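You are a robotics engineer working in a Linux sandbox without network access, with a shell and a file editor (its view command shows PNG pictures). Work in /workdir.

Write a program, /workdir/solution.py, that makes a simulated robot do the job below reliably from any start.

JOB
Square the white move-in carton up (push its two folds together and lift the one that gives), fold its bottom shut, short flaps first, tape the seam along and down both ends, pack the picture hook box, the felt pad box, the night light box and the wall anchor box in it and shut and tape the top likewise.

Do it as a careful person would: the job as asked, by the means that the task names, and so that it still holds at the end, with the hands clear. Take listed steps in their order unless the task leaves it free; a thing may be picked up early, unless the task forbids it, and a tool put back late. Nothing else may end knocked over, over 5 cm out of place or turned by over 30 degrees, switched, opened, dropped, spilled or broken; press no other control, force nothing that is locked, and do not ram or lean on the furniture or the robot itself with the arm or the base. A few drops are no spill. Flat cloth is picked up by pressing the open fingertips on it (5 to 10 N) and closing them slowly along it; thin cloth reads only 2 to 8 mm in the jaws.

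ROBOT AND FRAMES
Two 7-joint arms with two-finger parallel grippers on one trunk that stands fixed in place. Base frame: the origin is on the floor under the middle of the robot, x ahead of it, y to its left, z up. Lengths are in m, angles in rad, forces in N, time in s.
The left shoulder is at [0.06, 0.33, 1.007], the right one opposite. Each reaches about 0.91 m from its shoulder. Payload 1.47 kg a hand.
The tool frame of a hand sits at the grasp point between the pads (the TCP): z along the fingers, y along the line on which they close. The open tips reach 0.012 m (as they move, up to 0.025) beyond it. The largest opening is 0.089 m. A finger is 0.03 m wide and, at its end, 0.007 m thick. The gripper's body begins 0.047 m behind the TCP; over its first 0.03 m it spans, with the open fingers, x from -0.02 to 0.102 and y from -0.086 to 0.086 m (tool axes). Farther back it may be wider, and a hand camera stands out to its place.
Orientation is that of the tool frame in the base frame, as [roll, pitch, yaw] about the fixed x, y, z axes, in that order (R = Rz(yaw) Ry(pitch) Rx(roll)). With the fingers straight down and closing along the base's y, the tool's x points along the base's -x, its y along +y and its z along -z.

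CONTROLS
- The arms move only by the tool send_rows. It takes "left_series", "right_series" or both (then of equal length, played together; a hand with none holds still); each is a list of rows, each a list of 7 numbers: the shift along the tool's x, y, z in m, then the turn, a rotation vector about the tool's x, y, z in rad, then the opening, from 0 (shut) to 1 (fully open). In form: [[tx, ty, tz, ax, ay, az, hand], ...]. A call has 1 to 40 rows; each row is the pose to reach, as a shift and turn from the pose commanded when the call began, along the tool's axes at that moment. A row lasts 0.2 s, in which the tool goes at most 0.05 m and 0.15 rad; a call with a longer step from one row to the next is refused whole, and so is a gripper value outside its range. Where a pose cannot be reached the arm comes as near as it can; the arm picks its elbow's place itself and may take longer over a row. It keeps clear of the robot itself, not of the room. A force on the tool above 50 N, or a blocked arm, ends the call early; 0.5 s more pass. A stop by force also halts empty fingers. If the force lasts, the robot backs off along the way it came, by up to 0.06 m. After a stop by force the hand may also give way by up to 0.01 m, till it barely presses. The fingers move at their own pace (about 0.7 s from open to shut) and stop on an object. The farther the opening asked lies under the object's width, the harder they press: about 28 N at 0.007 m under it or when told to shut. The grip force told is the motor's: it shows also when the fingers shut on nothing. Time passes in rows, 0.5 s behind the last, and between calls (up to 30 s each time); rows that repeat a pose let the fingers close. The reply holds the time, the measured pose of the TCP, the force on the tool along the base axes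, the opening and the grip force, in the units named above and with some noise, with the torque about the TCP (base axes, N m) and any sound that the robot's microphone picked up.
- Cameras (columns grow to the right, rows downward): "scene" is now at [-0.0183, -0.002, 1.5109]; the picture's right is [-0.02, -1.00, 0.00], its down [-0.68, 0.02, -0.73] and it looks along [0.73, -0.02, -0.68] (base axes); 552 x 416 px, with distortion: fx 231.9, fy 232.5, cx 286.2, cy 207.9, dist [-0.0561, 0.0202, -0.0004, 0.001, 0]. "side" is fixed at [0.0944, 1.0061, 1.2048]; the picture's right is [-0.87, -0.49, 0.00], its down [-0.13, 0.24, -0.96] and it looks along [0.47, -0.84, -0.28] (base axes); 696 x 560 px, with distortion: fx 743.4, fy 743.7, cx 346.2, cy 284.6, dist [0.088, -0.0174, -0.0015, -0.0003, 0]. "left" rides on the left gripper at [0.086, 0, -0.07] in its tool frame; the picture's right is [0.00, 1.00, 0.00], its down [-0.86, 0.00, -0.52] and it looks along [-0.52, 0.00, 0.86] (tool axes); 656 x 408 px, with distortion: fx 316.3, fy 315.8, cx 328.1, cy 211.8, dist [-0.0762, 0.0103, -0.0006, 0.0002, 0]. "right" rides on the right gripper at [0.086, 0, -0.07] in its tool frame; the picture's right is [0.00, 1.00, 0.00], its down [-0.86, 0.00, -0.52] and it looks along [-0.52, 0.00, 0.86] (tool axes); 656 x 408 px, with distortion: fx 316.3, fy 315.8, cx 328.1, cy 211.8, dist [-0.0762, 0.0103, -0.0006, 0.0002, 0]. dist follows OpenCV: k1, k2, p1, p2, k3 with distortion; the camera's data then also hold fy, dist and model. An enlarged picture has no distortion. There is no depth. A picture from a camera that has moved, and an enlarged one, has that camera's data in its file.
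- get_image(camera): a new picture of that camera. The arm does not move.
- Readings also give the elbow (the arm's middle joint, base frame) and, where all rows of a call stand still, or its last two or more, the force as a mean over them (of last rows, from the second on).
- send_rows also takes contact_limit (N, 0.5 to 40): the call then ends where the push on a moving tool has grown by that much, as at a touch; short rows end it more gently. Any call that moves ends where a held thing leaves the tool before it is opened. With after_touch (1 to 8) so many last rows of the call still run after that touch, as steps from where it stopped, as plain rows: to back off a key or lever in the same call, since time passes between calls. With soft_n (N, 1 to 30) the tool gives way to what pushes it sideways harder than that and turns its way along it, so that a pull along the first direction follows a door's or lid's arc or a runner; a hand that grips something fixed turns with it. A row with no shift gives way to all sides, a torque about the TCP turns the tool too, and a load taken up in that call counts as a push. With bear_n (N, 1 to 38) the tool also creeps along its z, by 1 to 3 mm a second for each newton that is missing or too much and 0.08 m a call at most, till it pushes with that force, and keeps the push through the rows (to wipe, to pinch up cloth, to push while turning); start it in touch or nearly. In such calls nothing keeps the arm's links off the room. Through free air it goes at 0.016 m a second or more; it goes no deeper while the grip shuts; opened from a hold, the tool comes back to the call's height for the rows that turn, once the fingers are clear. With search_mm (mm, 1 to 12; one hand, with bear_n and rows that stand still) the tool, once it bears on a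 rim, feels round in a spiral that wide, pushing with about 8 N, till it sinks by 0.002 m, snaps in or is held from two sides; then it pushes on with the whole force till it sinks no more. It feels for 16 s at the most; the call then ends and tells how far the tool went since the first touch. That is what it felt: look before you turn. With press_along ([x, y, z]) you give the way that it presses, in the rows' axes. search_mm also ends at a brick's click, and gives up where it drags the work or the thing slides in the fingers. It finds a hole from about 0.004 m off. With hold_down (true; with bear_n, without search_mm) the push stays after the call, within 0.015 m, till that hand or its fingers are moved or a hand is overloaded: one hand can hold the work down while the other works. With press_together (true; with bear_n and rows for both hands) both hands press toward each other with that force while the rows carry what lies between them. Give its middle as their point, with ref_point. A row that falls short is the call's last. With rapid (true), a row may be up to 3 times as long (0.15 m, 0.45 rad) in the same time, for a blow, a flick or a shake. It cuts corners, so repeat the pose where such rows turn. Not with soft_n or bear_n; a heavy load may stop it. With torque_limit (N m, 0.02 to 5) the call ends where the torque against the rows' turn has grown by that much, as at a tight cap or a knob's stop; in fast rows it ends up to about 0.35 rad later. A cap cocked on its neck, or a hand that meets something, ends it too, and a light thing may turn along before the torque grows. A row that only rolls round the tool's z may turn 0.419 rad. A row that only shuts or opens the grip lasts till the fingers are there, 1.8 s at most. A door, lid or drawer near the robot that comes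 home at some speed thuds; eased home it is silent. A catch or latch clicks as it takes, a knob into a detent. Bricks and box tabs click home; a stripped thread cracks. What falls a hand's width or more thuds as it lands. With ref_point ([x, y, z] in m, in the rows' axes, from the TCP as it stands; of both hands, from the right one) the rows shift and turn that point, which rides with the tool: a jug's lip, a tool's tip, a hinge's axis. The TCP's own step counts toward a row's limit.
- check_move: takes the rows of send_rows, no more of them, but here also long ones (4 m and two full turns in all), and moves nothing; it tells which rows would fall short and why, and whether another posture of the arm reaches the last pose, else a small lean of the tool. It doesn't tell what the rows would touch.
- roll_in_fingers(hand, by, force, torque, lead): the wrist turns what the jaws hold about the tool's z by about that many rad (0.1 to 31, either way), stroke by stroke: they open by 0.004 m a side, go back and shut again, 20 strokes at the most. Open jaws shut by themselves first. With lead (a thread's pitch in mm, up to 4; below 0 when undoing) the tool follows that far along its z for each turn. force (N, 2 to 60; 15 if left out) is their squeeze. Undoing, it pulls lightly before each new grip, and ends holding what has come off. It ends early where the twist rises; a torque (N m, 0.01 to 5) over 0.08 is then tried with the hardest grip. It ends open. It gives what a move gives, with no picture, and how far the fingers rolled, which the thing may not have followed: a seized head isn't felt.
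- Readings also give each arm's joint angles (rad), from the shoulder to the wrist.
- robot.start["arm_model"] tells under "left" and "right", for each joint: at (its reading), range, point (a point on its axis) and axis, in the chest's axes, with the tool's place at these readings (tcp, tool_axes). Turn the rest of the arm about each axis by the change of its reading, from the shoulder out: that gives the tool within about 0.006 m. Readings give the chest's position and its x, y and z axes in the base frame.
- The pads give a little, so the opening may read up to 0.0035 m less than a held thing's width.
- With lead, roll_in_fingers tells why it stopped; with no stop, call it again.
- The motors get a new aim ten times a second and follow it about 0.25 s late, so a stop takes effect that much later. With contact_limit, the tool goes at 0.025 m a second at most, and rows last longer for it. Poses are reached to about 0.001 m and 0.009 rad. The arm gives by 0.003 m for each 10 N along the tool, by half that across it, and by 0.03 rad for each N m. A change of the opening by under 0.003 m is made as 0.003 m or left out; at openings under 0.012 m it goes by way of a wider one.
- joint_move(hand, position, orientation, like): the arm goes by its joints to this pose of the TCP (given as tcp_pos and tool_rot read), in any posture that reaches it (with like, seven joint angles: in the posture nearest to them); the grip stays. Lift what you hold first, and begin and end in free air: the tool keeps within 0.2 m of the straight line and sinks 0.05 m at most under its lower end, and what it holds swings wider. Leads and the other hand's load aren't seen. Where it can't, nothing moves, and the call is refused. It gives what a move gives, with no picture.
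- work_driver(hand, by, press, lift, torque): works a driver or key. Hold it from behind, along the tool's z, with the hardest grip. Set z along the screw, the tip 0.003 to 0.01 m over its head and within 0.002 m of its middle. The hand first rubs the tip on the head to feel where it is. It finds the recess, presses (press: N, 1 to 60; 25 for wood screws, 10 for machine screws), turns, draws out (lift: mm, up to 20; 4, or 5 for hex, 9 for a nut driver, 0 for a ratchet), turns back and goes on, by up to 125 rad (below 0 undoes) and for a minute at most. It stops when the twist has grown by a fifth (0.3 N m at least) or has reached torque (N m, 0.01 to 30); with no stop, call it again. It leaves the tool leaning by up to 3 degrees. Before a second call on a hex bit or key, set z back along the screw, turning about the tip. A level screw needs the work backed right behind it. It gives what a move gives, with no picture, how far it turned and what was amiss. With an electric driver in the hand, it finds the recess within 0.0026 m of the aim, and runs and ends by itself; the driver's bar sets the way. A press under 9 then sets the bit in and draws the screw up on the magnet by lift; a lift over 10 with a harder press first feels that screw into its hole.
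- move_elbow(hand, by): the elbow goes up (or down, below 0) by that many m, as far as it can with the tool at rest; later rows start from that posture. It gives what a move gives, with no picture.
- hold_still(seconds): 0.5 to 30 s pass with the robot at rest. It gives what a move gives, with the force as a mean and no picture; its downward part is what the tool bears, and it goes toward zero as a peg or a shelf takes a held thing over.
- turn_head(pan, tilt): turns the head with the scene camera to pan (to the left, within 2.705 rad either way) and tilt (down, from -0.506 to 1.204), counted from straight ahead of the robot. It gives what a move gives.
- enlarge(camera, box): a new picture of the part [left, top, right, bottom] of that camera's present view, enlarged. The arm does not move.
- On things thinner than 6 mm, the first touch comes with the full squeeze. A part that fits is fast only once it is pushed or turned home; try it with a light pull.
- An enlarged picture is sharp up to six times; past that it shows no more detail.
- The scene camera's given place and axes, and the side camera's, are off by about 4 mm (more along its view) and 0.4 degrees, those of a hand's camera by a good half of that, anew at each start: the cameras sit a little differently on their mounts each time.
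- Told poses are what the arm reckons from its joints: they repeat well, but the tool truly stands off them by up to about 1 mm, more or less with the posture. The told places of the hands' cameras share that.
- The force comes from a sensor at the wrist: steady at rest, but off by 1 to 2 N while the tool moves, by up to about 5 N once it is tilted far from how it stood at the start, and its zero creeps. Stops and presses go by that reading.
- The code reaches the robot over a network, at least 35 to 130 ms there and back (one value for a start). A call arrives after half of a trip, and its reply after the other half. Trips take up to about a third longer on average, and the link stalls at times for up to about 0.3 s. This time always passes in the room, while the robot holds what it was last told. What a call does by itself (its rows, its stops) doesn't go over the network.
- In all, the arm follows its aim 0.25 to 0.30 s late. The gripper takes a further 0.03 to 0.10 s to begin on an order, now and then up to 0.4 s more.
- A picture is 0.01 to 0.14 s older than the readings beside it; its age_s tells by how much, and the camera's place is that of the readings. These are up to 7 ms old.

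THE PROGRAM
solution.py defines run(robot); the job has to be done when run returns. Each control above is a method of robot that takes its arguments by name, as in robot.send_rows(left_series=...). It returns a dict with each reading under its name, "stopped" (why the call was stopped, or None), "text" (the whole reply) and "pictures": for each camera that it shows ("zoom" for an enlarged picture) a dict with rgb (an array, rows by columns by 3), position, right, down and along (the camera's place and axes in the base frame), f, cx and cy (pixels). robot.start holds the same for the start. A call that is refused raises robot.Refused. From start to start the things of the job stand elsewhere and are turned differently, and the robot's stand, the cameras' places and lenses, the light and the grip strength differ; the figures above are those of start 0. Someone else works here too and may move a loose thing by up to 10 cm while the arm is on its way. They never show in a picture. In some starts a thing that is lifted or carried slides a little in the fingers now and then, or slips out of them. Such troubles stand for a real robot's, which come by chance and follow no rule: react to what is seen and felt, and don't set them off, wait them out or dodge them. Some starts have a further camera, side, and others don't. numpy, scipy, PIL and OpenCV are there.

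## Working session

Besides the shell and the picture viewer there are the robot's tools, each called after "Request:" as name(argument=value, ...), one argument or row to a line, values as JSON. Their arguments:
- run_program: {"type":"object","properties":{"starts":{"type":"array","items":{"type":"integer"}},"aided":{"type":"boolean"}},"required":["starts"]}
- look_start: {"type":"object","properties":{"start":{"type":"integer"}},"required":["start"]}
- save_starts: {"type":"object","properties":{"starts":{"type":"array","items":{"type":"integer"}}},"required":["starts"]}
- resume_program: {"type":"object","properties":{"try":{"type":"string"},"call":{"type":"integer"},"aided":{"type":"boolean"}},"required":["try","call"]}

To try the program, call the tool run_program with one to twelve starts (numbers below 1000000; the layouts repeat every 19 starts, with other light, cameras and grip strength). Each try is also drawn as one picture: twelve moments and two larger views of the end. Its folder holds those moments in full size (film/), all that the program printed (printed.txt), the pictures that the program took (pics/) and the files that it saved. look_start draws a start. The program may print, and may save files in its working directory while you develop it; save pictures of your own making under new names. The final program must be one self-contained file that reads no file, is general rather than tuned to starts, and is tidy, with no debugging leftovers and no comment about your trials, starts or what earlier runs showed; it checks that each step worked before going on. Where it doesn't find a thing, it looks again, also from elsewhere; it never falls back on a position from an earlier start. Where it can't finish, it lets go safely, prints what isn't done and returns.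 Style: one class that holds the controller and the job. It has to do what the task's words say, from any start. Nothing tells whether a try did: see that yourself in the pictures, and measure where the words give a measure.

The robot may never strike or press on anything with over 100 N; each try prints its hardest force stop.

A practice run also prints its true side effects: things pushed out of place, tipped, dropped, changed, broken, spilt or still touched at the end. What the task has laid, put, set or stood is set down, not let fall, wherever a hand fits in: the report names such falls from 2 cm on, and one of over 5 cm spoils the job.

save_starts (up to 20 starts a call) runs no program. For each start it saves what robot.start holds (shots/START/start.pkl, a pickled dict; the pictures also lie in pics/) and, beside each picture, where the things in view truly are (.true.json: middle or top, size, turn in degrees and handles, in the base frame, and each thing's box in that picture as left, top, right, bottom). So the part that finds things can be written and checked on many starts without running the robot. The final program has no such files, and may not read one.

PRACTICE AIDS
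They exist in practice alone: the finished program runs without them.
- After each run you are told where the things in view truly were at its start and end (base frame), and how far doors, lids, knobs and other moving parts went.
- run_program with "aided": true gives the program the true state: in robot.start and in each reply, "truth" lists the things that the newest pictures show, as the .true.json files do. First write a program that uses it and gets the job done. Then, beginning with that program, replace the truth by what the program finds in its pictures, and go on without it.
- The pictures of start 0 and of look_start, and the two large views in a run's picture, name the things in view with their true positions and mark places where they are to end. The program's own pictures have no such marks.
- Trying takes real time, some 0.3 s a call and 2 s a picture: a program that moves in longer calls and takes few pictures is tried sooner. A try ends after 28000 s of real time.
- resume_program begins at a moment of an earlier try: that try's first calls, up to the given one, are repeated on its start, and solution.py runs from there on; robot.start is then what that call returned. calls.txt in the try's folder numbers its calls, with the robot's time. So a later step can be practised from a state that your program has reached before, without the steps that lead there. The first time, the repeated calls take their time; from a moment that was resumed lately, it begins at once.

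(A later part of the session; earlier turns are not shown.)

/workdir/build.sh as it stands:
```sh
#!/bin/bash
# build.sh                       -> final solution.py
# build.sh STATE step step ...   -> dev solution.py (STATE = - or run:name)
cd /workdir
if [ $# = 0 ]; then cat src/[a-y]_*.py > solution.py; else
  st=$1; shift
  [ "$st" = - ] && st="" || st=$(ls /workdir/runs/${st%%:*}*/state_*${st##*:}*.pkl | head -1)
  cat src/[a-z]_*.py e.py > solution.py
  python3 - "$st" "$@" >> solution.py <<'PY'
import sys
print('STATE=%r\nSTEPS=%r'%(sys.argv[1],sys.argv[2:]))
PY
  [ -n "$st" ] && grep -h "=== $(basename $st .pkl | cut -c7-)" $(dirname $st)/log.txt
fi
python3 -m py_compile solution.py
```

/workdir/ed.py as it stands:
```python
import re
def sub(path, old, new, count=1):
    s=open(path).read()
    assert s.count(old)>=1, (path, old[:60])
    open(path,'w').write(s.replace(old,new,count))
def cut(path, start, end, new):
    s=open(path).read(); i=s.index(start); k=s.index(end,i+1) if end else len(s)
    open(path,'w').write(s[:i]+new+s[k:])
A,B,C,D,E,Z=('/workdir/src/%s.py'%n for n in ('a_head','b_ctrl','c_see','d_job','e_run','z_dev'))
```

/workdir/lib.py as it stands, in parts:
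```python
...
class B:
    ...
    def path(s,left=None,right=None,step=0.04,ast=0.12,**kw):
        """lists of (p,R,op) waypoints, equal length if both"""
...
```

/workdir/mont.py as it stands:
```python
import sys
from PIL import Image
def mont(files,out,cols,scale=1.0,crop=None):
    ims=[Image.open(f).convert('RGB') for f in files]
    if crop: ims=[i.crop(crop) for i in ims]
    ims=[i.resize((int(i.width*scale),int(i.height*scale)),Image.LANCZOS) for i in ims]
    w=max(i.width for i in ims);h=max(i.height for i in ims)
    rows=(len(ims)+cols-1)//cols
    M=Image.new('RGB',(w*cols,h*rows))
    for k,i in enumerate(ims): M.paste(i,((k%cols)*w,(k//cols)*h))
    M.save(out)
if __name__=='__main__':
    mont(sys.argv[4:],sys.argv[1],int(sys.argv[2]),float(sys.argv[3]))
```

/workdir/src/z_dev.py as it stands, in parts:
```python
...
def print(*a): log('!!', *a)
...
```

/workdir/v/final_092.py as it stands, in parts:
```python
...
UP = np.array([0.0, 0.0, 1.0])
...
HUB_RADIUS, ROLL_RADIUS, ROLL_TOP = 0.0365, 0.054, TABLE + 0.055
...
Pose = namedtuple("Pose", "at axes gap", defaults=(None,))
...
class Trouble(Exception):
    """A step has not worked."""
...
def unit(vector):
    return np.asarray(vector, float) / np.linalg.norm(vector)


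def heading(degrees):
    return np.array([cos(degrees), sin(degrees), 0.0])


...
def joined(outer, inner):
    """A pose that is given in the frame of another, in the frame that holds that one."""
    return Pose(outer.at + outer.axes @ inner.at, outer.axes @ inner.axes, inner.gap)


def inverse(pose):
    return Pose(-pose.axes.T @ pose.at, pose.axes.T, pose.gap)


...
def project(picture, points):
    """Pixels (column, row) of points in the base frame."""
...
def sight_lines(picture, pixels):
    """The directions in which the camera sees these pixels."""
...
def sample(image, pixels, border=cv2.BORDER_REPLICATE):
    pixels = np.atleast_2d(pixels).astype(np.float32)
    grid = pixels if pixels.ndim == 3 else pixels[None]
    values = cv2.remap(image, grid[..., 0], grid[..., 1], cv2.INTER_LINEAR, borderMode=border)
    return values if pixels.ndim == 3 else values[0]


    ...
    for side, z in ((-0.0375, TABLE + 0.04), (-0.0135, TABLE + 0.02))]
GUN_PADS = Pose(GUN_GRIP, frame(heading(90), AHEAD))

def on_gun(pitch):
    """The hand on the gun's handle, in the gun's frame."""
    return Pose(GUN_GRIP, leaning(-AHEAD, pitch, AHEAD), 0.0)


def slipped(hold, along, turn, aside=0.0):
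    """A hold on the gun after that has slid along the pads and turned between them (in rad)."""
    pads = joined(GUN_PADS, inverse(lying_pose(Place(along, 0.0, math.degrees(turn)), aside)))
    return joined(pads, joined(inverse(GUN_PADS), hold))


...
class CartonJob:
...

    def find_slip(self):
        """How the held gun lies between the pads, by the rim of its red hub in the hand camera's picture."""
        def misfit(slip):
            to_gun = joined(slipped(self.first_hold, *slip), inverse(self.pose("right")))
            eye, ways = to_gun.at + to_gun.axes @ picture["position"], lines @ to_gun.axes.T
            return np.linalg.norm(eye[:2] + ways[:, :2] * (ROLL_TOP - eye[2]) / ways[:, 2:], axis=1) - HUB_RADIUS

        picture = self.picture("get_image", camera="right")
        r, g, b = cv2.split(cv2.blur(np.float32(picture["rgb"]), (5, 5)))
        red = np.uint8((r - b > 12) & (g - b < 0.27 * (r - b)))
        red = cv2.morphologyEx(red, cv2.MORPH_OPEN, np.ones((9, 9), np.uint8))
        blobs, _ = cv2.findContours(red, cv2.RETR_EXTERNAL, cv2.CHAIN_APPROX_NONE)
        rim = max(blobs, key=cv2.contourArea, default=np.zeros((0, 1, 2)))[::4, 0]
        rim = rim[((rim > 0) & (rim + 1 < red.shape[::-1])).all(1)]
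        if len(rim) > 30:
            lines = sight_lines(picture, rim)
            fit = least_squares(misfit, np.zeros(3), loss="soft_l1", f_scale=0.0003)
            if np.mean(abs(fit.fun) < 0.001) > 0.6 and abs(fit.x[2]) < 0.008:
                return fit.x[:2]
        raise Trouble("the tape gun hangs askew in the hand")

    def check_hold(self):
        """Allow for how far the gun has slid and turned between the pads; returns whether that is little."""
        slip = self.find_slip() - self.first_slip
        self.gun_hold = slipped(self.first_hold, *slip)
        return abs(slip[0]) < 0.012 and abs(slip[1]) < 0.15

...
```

View /workdir/v/a.png

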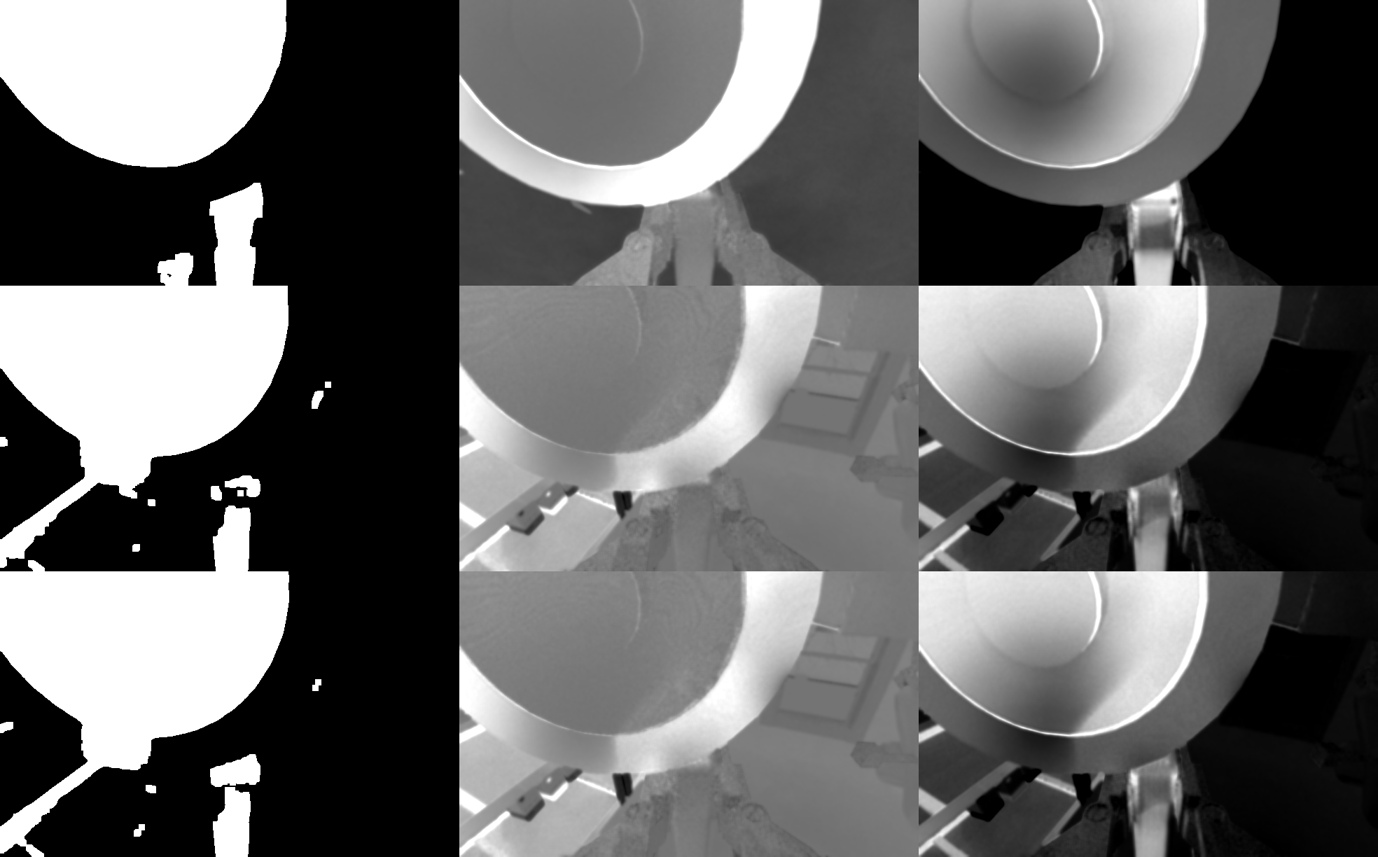

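```bash
cd /workdir && python3 - <<'EOF'
from ed import *
cut(C,'''    def find_slip(self):''','''    def check_hold(self):''','''    def find_slip(self):
        """How the held gun lies between the pads, by the dark groove round its hub in the hand camera's picture."""
        def misfit(slip):
            to_gun = joined(slipped(self.first_hold, *slip), inverse(self.pose("right")))
            eye, ways = to_gun.at + to_gun.axes @ picture["position"], lines @ to_gun.axes.T
            return np.linalg.norm(eye[:2] + ways[:, :2] * (ROLL_TOP - eye[2]) / ways[:, 2:], axis=1) - HUB_RADIUS

        picture = self.picture("get_image", camera="right")
        shade = np.log(cv2.blur(np.float32(picture["rgb"][..., 1]), (5, 5)) + 8)
        grooves = cv2.morphologyEx(shade, cv2.MORPH_BLACKHAT, np.ones((21, 21), np.uint8))
        gun = joined(self.pose("right"), inverse(self.gun_hold))
        spokes = project(picture, gun.at + HUB_SPOKES @ gun.axes.T)
        depths = sample(grooves, spokes, cv2.BORDER_CONSTANT)
        rim = spokes[np.arange(len(spokes)), depths.argmax(1)][depths.max(1) > 0.2]
        if len(rim) > 30:
            lines = sight_lines(picture, rim)
            fit = least_squares(misfit, np.zeros(3), loss="soft_l1", f_scale=0.0003)
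            if np.mean(abs(fit.fun) < 0.001) > 0.6 and abs(fit.x[2]) < 0.008:
                return fit.x[:2]
        raise Trouble("the tape gun hangs askew in the hand")

''')
sub(A,'''GUN_PADS = Pose''','''HUB_SPOKES = np.array([np.outer(np.arange(0.022, 0.052, 0.0002), heading(angle)) + ROLL_TOP * UP
                       for angle in range(0, 360, 2)])
GUN_PADS = Pose''')
EOF
cat src/[a-y]_*.py > /tmp/new_sol.py; cp v/final_092.py /tmp/old_sol.py
cat > sliptest.py <<'EOF'
import sys, glob, json, math, re
sys.path.insert(0,'/tmp')
import numpy as np, cv2
from PIL import Image
import new_sol as N, old_sol as O
CAM=np.column_stack([[0,1,0],N.unit([-0.857,0,-0.515]),N.unit([-0.515,0,0.857])])
def load(f):
    p=json.load(open(f[:-4]+'.json')); p={k:(np.array(v) if isinstance(v,list) else v) for k,v in p.items()}
    p['rgb']=np.array(Image.open(f).convert('RGB'))
    A=np.column_stack([p['right'],p['down'],p['along']])@CAM.T; u,_,v=np.linalg.svd(A); A=u@v
    return p, N.Pose(p['position']-A@[0.086,0,-0.07],A,0.022)
def slip(M,p,pose,pitch,hold=None):
    class J(M.CartonJob):
        def __init__(s): pass
        def picture(s,*a,**k): return p
        def pose(s,h): return pose
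    j=J(); j.first_hold=M.on_gun(pitch); j.gun_hold=hold or j.first_hold
    ls=M.least_squares; info={}
    def spy(*a,**k):
        r=ls(*a,**k); info.update(n=len(r.fun),share=np.mean(abs(r.fun)<0.001),aside=r.x[2]); return r
    M.least_squares=spy
    try: x=j.find_slip()
    except M.Trouble: x=np.array([np.nan,np.nan])
    M.least_squares=ls
    return x*[1000,57.3],info
def held(d):
    for f in sorted(glob.glob(d+'/*_right.png'))[1:]:
        p,pose=load(f)
        if pose.at[2]<0.79 and pose.axes[2,2]<-0.8 and pose.at[1]<-0.3: pitch=5*round(math.degrees(math.acos(min(1,-pose.axes[2,2])))/5); yield f,p,pose,pitch,True
        elif pose.axes[2,2]>-0.6: yield f,p,pose,pitch,False
if __name__=='__main__':
  for d in sorted(glob.glob(sys.argv[1] if len(sys.argv)>1 else 'keep/p*')):
    row=[]; shares=[]; ns=[]; asides=[]
    for f,p,pose,pitch,first in held(d):
        o,io=slip(O,p,pose,pitch); n,i=slip(N,p,pose,pitch)
        shares.append(i.get('share',0)); ns.append(i.get('n',0)); asides.append(i.get('aside',0))
        if first: o0,n0=o,n; row.append('|')
        else: row.append('%.1f,%.1f/%.1f,%.1f'%(*(o-o0),*(n-n0)))
    print(d[-3:],'share %.2f n %d aside %.1f..%.1f'%(min(shares),min(ns),min(asides)*1e3,max(asides)*1e3),' '.join(row))
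EOF
python3 -W ignore sliptest.py
```

```text
126 share 0.98 n 86 aside 0.2..0.7 | -0.6,-0.6/-0.1,0.0 -0.6,-0.5/-0.1,0.0 -0.5,-0.2/0.1,0.0 | -0.7,-0.7/-0.4,-0.1 -0.7,-0.7/-0.3,-0.1 3.6,0.3/4.3,0.8
127 share 1.00 n 86 aside -0.9..-0.6 | -0.5,-0.9/-0.2,-0.1 -0.4,-0.9/-0.2,-0.1 -0.2,-0.8/0.0,-0.0 | -0.5,-0.9/-0.1,-0.3 -0.5,-0.9/-0.1,-0.3 -0.2,-0.9/0.0,-0.1
128 share 0.96 n 85 aside 1.4..2.0 | -0.6,-1.1/-0.2,-0.7 -0.5,-1.1/-0.1,-0.7 -0.6,-0.8/0.0,-0.6 | -0.8,-0.9/-0.1,-0.6 -0.7,-0.9/-0.1,-0.6 -0.7,-0.7/-0.0,-0.5
129 share 0.95 n 86 aside 3.1..3.4 | -0.8,-1.0/-0.2,-0.7 -0.6,-1.0/-0.0,-0.9 0.2,-0.9/0.9,-0.7 | -0.9,-0.9/-0.2,-0.6 -0.8,-0.9/-0.2,-0.6 0.1,-0.9/0.9,-0.7
130 share 0.98 n 84 aside 0.6..1.0 | 0.6,0.3/2.0,0.5 1.3,0.0/2.0,0.6 1.2,0.2/2.2,0.4 | -1.2,2.6/-0.0,2.9 -1.0,2.7/-0.1,2.9 -0.9,2.8/0.3,2.9
131 share 1.00 n 85 aside 0.1..0.3 | -1.1,-1.0/-0.5,-0.4 -1.1,-0.9/-0.5,-0.4 -0.3,-0.6/0.5,-0.3 | -0.8,-0.8/-0.1,-0.4 -0.7,-0.8/-0.2,-0.2 -0.4,-0.7/0.2,-0.3
132 share 0.97 n 85 aside -1.1..-0.7 | -0.4,-1.3/-0.3,-0.4 -0.3,-1.3/-0.3,-0.4 -0.1,-1.1/0.1,-0.3 | 1.8,4.8/2.2,5.7 1.7,5.0/2.1,5.8 2.0,5.0/2.4,5.8
133 share 0.98 n 82 aside -1.8..-1.6 | -0.5,-1.3/-0.3,-0.6 -0.4,-1.3/-0.2,-0.6 -0.3,-1.1/0.1,-0.6 | -0.2,-1.5/-0.4,-0.4 -0.0,-1.5/-0.2,-0.5 0.2,-1.5/-0.1,-0.4
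134 share 0.98 n 89 aside -1.2..-0.9 | nan,nan/-0.2,-0.3 | nan,nan/0.0,-0.3 | nan,nan/-0.1,-0.2 | nan,nan/-0.0,-0.3 | nan,nan/-0.3,-0.6 | nan,nan/-0.2,-0.3
135 share 0.97 n 84 aside 1.6..2.0 | -1.1,-1.1/-0.3,-0.9 -0.9,-1.1/-0.4,-0.8 -0.6,-1.0/0.2,-0.9 | -1.0,-0.4/-0.4,-0.1 -0.9,-0.4/-0.4,-0.1 -0.7,-0.2/-0.2,0.1
136 share 1.00 n 83 aside 1.6..2.1 | -1.1,-0.6/-0.3,-0.4 -0.9,-0.6/-0.3,-0.4 nan,nan/0.1,-0.2 | -1.2,-0.4/-0.5,-0.2 -1.1,-0.4/-0.3,-0.3 -0.8,-0.3/-0.2,-0.3
137 share 0.90 n 88 aside 2.6..3.2 | -0.8,-0.6/-0.2,-0.2 -0.9,-0.5/0.0,-0.4 0.2,-0.3/0.8,0.1 | | -1.0,0.1/-0.2,0.3 -0.9,0.1/0.1,0.0 -0.7,0.6/-0.1,0.8
```

```bash
cd /workdir && cat > /tmp/stress.py <<'EOF'
import sys; sys.path.insert(0,'/workdir')
from sliptest import *
rng=np.random.default_rng(0); res={'light':[], 'range':[]}; oldfail=0
for d in sorted(glob.glob('keep/p*')):
    for f,p,pose,pitch,first in held(d):
        n0,_=slip(N,p,pose,pitch)
        for k in range(3):
            im=p['rgb'].astype(np.float32)*rng.uniform(0.55,1.5)*rng.uniform(0.85,1.15,3)
            im=cv2.GaussianBlur(im,(0,0),rng.uniform(0.3,2.0))+rng.normal(0,rng.uniform(0,5),im.shape)
            q=dict(p,rgb=np.clip(im,0,255).astype(np.uint8))
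            n,i=slip(N,q,pose,pitch); res['light'].append([*(n-n0),i.get('share',0)]); oldfail+=np.isnan(slip(O,q,pose,pitch)[0][0])
        a,t=rng.uniform(-0.012,0.012),rng.uniform(-0.15,0.15)
        n,i=slip(N,p,pose,pitch,N.slipped(N.on_gun(pitch),n0[0]/1000+a,n0[1]/57.3+t)); res['range'].append([*(n-n0),i.get('share',0),a*1000,t*57.3])
for k,v in res.items():
    v=np.array(v); print(k,len(v),'failed',np.isnan(v[:,0]).sum(),'max err',np.nanmax(abs(v[:,:2]),0).round(2),'min share',v[:,2].min().round(2))
v=np.array(res['range']); print(v[np.isnan(v[:,0])|(v[:,2]<0.7)].round(1)); print('old failed',oldfail)
EOF
python3 -W ignore /tmp/stress.py
```

```text
light 303 failed 0 max err [0.29 0.3 ] min share 0.88
range 101 failed 6 max err [ 9.69 31.99] min share 0.1
[[  nan   nan   0.1  -7.7  -8.4]
 [  nan   nan   0.1 -10.5  -6.8]
 [  nan   nan   1.   -4.9  -8.1]
 [  nan   nan   0.2  -6.5  -7.9]
 [  nan   nan   0.6  -8.2  -8.3]
 [  nan   nan   0.1 -10.8  -7.6]
 [ -1.9   0.7   0.6  -8.5  -7.9]]
old failed 110
```

```bash
cd /workdir && cat > /tmp/stress2.py <<'EOF'
import sys; sys.path.insert(0,'/workdir')
from sliptest import *
pics=[x for d in sorted(glob.glob('keep/p*')) for x in held(d)]
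base=[slip(N,p,pose,pitch)[0] for f,p,pose,pitch,first in pics]
for lo,hi in ((0.022,0.052),(0.02,0.06),(0.018,0.066),(0.016,0.075)):
    N.HUB_SPOKES=np.array([np.outer(np.arange(lo,hi,0.0002),N.heading(a))+N.ROLL_TOP*N.UP for a in range(0,360,2)])
    rng=np.random.default_rng(1); out=[]; sh=[]
    for (f,p,pose,pitch,first),n0 in zip(pics,base):
        sh.append(slip(N,p,pose,pitch)[1]['share'])
        for k in range(3):
            a,t=rng.uniform(-0.012,0.012),rng.uniform(-0.15,0.15)
            n,i=slip(N,p,pose,pitch,N.slipped(N.on_gun(pitch),n0[0]/1000+a,n0[1]/57.3+t)); out.append([*(n-n0),i.get('share',0),a*1000,t*57.3])
    v=np.array(out); bad=np.nan_to_num(abs(v[:,:2]).max(1))>1.5
    print(lo,hi,'plain min share %.2f p10 %.2f'%(min(sh),np.percentile(sh,10)),'failed',np.isnan(v[:,0]).sum(),'wrong',bad.sum(),v[bad].round(1).tolist()[:4])
EOF
python3 -W ignore /tmp/stress2.py
```

```text
0.022 0.052 plain min share 0.90 p10 0.97 failed 12 wrong 1 [[-1.4, 2.3, 1.0, 11.2, 8.5]]
0.02 0.06 plain min share 0.83 p10 0.91 failed 2 wrong 2 [[-1.8, 0.8, 0.6, -9.2, -6.6], [-1.7, 0.9, 0.6, -10.4, -5.7]]
0.018 0.066 plain min share 0.82 p10 0.88 failed 1 wrong 1 [[1.9, -1.9, 0.6, 7.7, -2.8]]
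0.016 0.075 plain min share 0.80 p10 0.85 failed 4 wrong 1 [[2.1, -2.2, 0.6, 4.5, -4.8]]
```

```bash
cd /workdir && python3 - <<'EOF'
from ed import *
sub(A,'np.arange(0.022, 0.052, 0.0002)','np.arange(0.02, 0.06, 0.0002)')
EOF
fs=""; for s in 126 127 128 129 130 131 132 133 135 136 137; do fs="$fs $(ls runs/093_start$s/pics/*zoom.png | tail -2 | head -1)"; done; python3 mont.py v/a.png 4 0.6 $fs
ls runs/093_start137/pics | grep -E 'png' | awk -F_ '$1>440' | tr '\n' ' '; grep -n hold_still runs/093_start137/calls.txt | tr '\n' ';'
```

```text
456_right.png 461_right.png 462_zoom.png 473_zoom.png 474_zoom.png 475_zoom.png 476_zoom.png 478_zoom.png 505_right.png 510_right.png 511_zoom.png 514_right.png 516_right.png 540_right.png 569_zoom.png 570_zoom.png 571_zoom.png 56:56 106.0 s hold_still;92:92 194.6 s hold_still;98:98 212.1 s hold_still;110:110 249.8 s hold_still;243:243 513.0 s hold_still;362:362 740.5 s hold_still;374:374 757.3 s hold_still;415:415 839.9 s hold_still;
```

View /workdir/v/a.png

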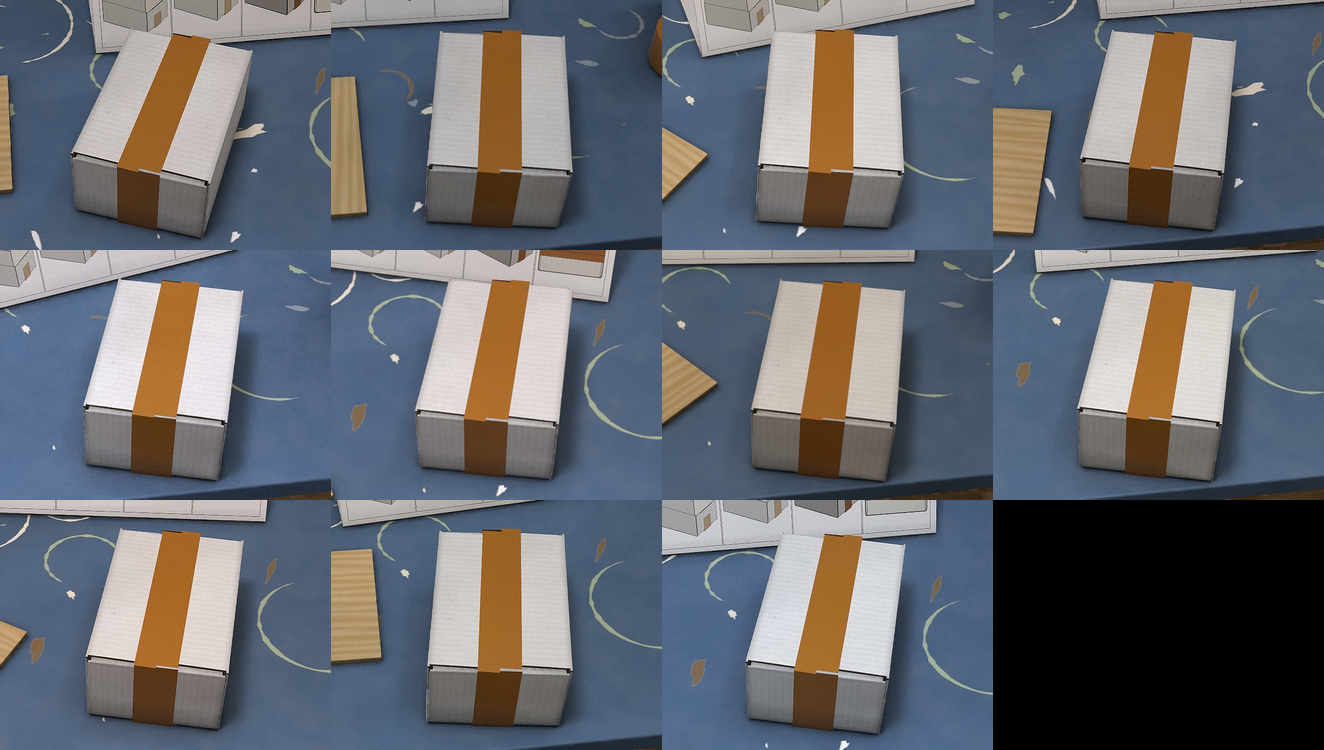

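```bash
cd /workdir && p=runs/093_start137/pics; python3 mont.py v/a.png 3 0.7 $p/456_right.png $p/473_zoom.png $p/474_zoom.png $p/475_zoom.png $p/505_right.png $p/571_zoom.png; sed -n 408,424p runs/093_start137/calls.txt | tr '\n' ';'
```

```text
408 825.2 s get_image;409 826.6 s send_rows;410 830.8 s send_rows;411 832.1 s send_rows;412 832.2 s get_image;413 832.2 s enlarge;414 837.3 s send_rows;415 839.9 s hold_still;416 841.0 s send_rows;417 842.8 s send_rows;418 844.3 s send_rows;419 845.9 s send_rows;420 849.8 s send_rows;421 855.0 s send_rows;422 856.8 s send_rows;423 858.9 s joint_move;424 859.0 s enlarge;
```

View /workdir/v/a.png

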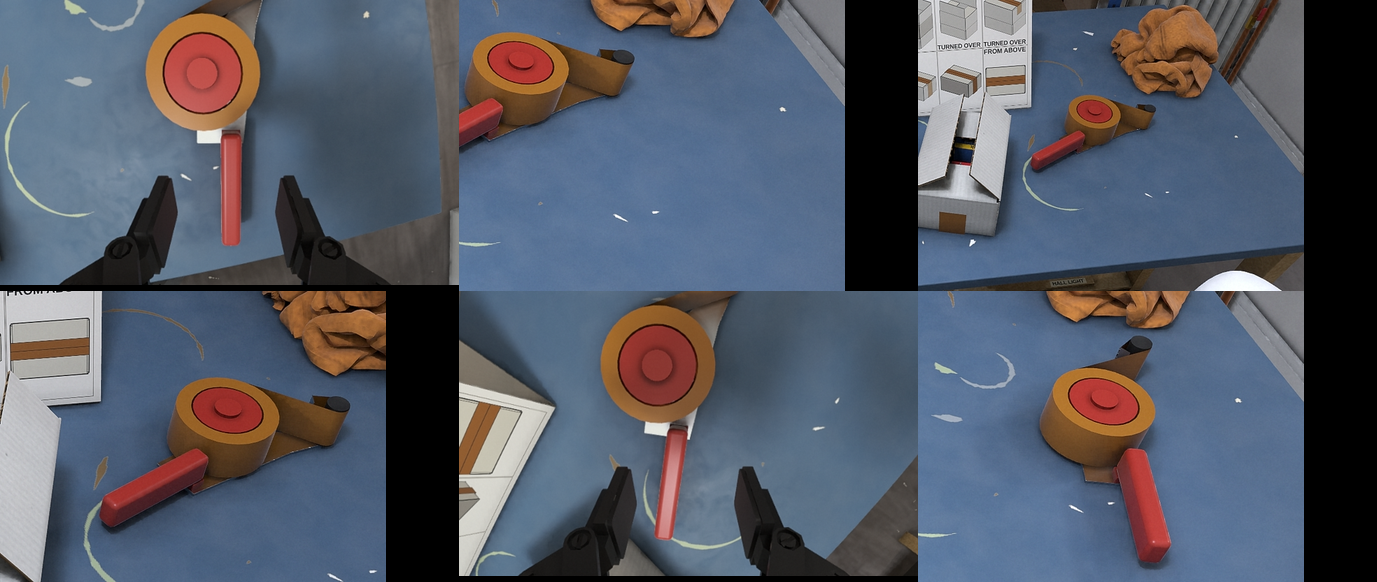

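```bash
cd /workdir && ./build.sh && awk 'length>120' solution.py && cp solution.py v/final_094.py && cp -r src src_094 && cp solution.py /tmp/new_sol.py && python3 -W ignore sliptest.py | cut -c1-60
```

```text
126 share 0.93 n 86 aside 0.2..0.7 | -0.6,-0.6/-0.1,-0.0 -0.
127 share 0.93 n 86 aside -1.1..-0.7 | -0.5,-0.9/-0.2,-0.1 -
128 share 0.88 n 85 aside 1.4..2.0 | -0.6,-1.1/-0.2,-0.7 -0.
129 share 0.86 n 86 aside 2.8..3.3 | -0.8,-1.0/-0.1,-0.9 -0.
130 share 0.89 n 84 aside 0.5..1.0 | 0.6,0.3/2.0,0.4 1.3,0.0
131 share 0.92 n 85 aside 0.0..0.3 | -1.1,-1.0/-0.5,-0.4 -1.
132 share 0.92 n 85 aside -1.3..-0.7 | -0.4,-1.3/-0.3,-0.4 -
133 share 0.98 n 82 aside -1.9..-1.6 | -0.5,-1.3/-0.3,-0.6 -
134 share 0.96 n 89 aside -1.3..-0.9 | nan,nan/-0.2,-0.3 | n
135 share 0.91 n 84 aside 1.5..1.9 | -1.1,-1.1/-0.1,-1.0 -0.
136 share 0.93 n 83 aside 1.6..2.0 | -1.1,-0.6/-0.3,-0.4 -0.
137 share 0.83 n 88 aside 2.3..2.9 | -0.8,-0.6/-0.0,-0.4 -0.
```

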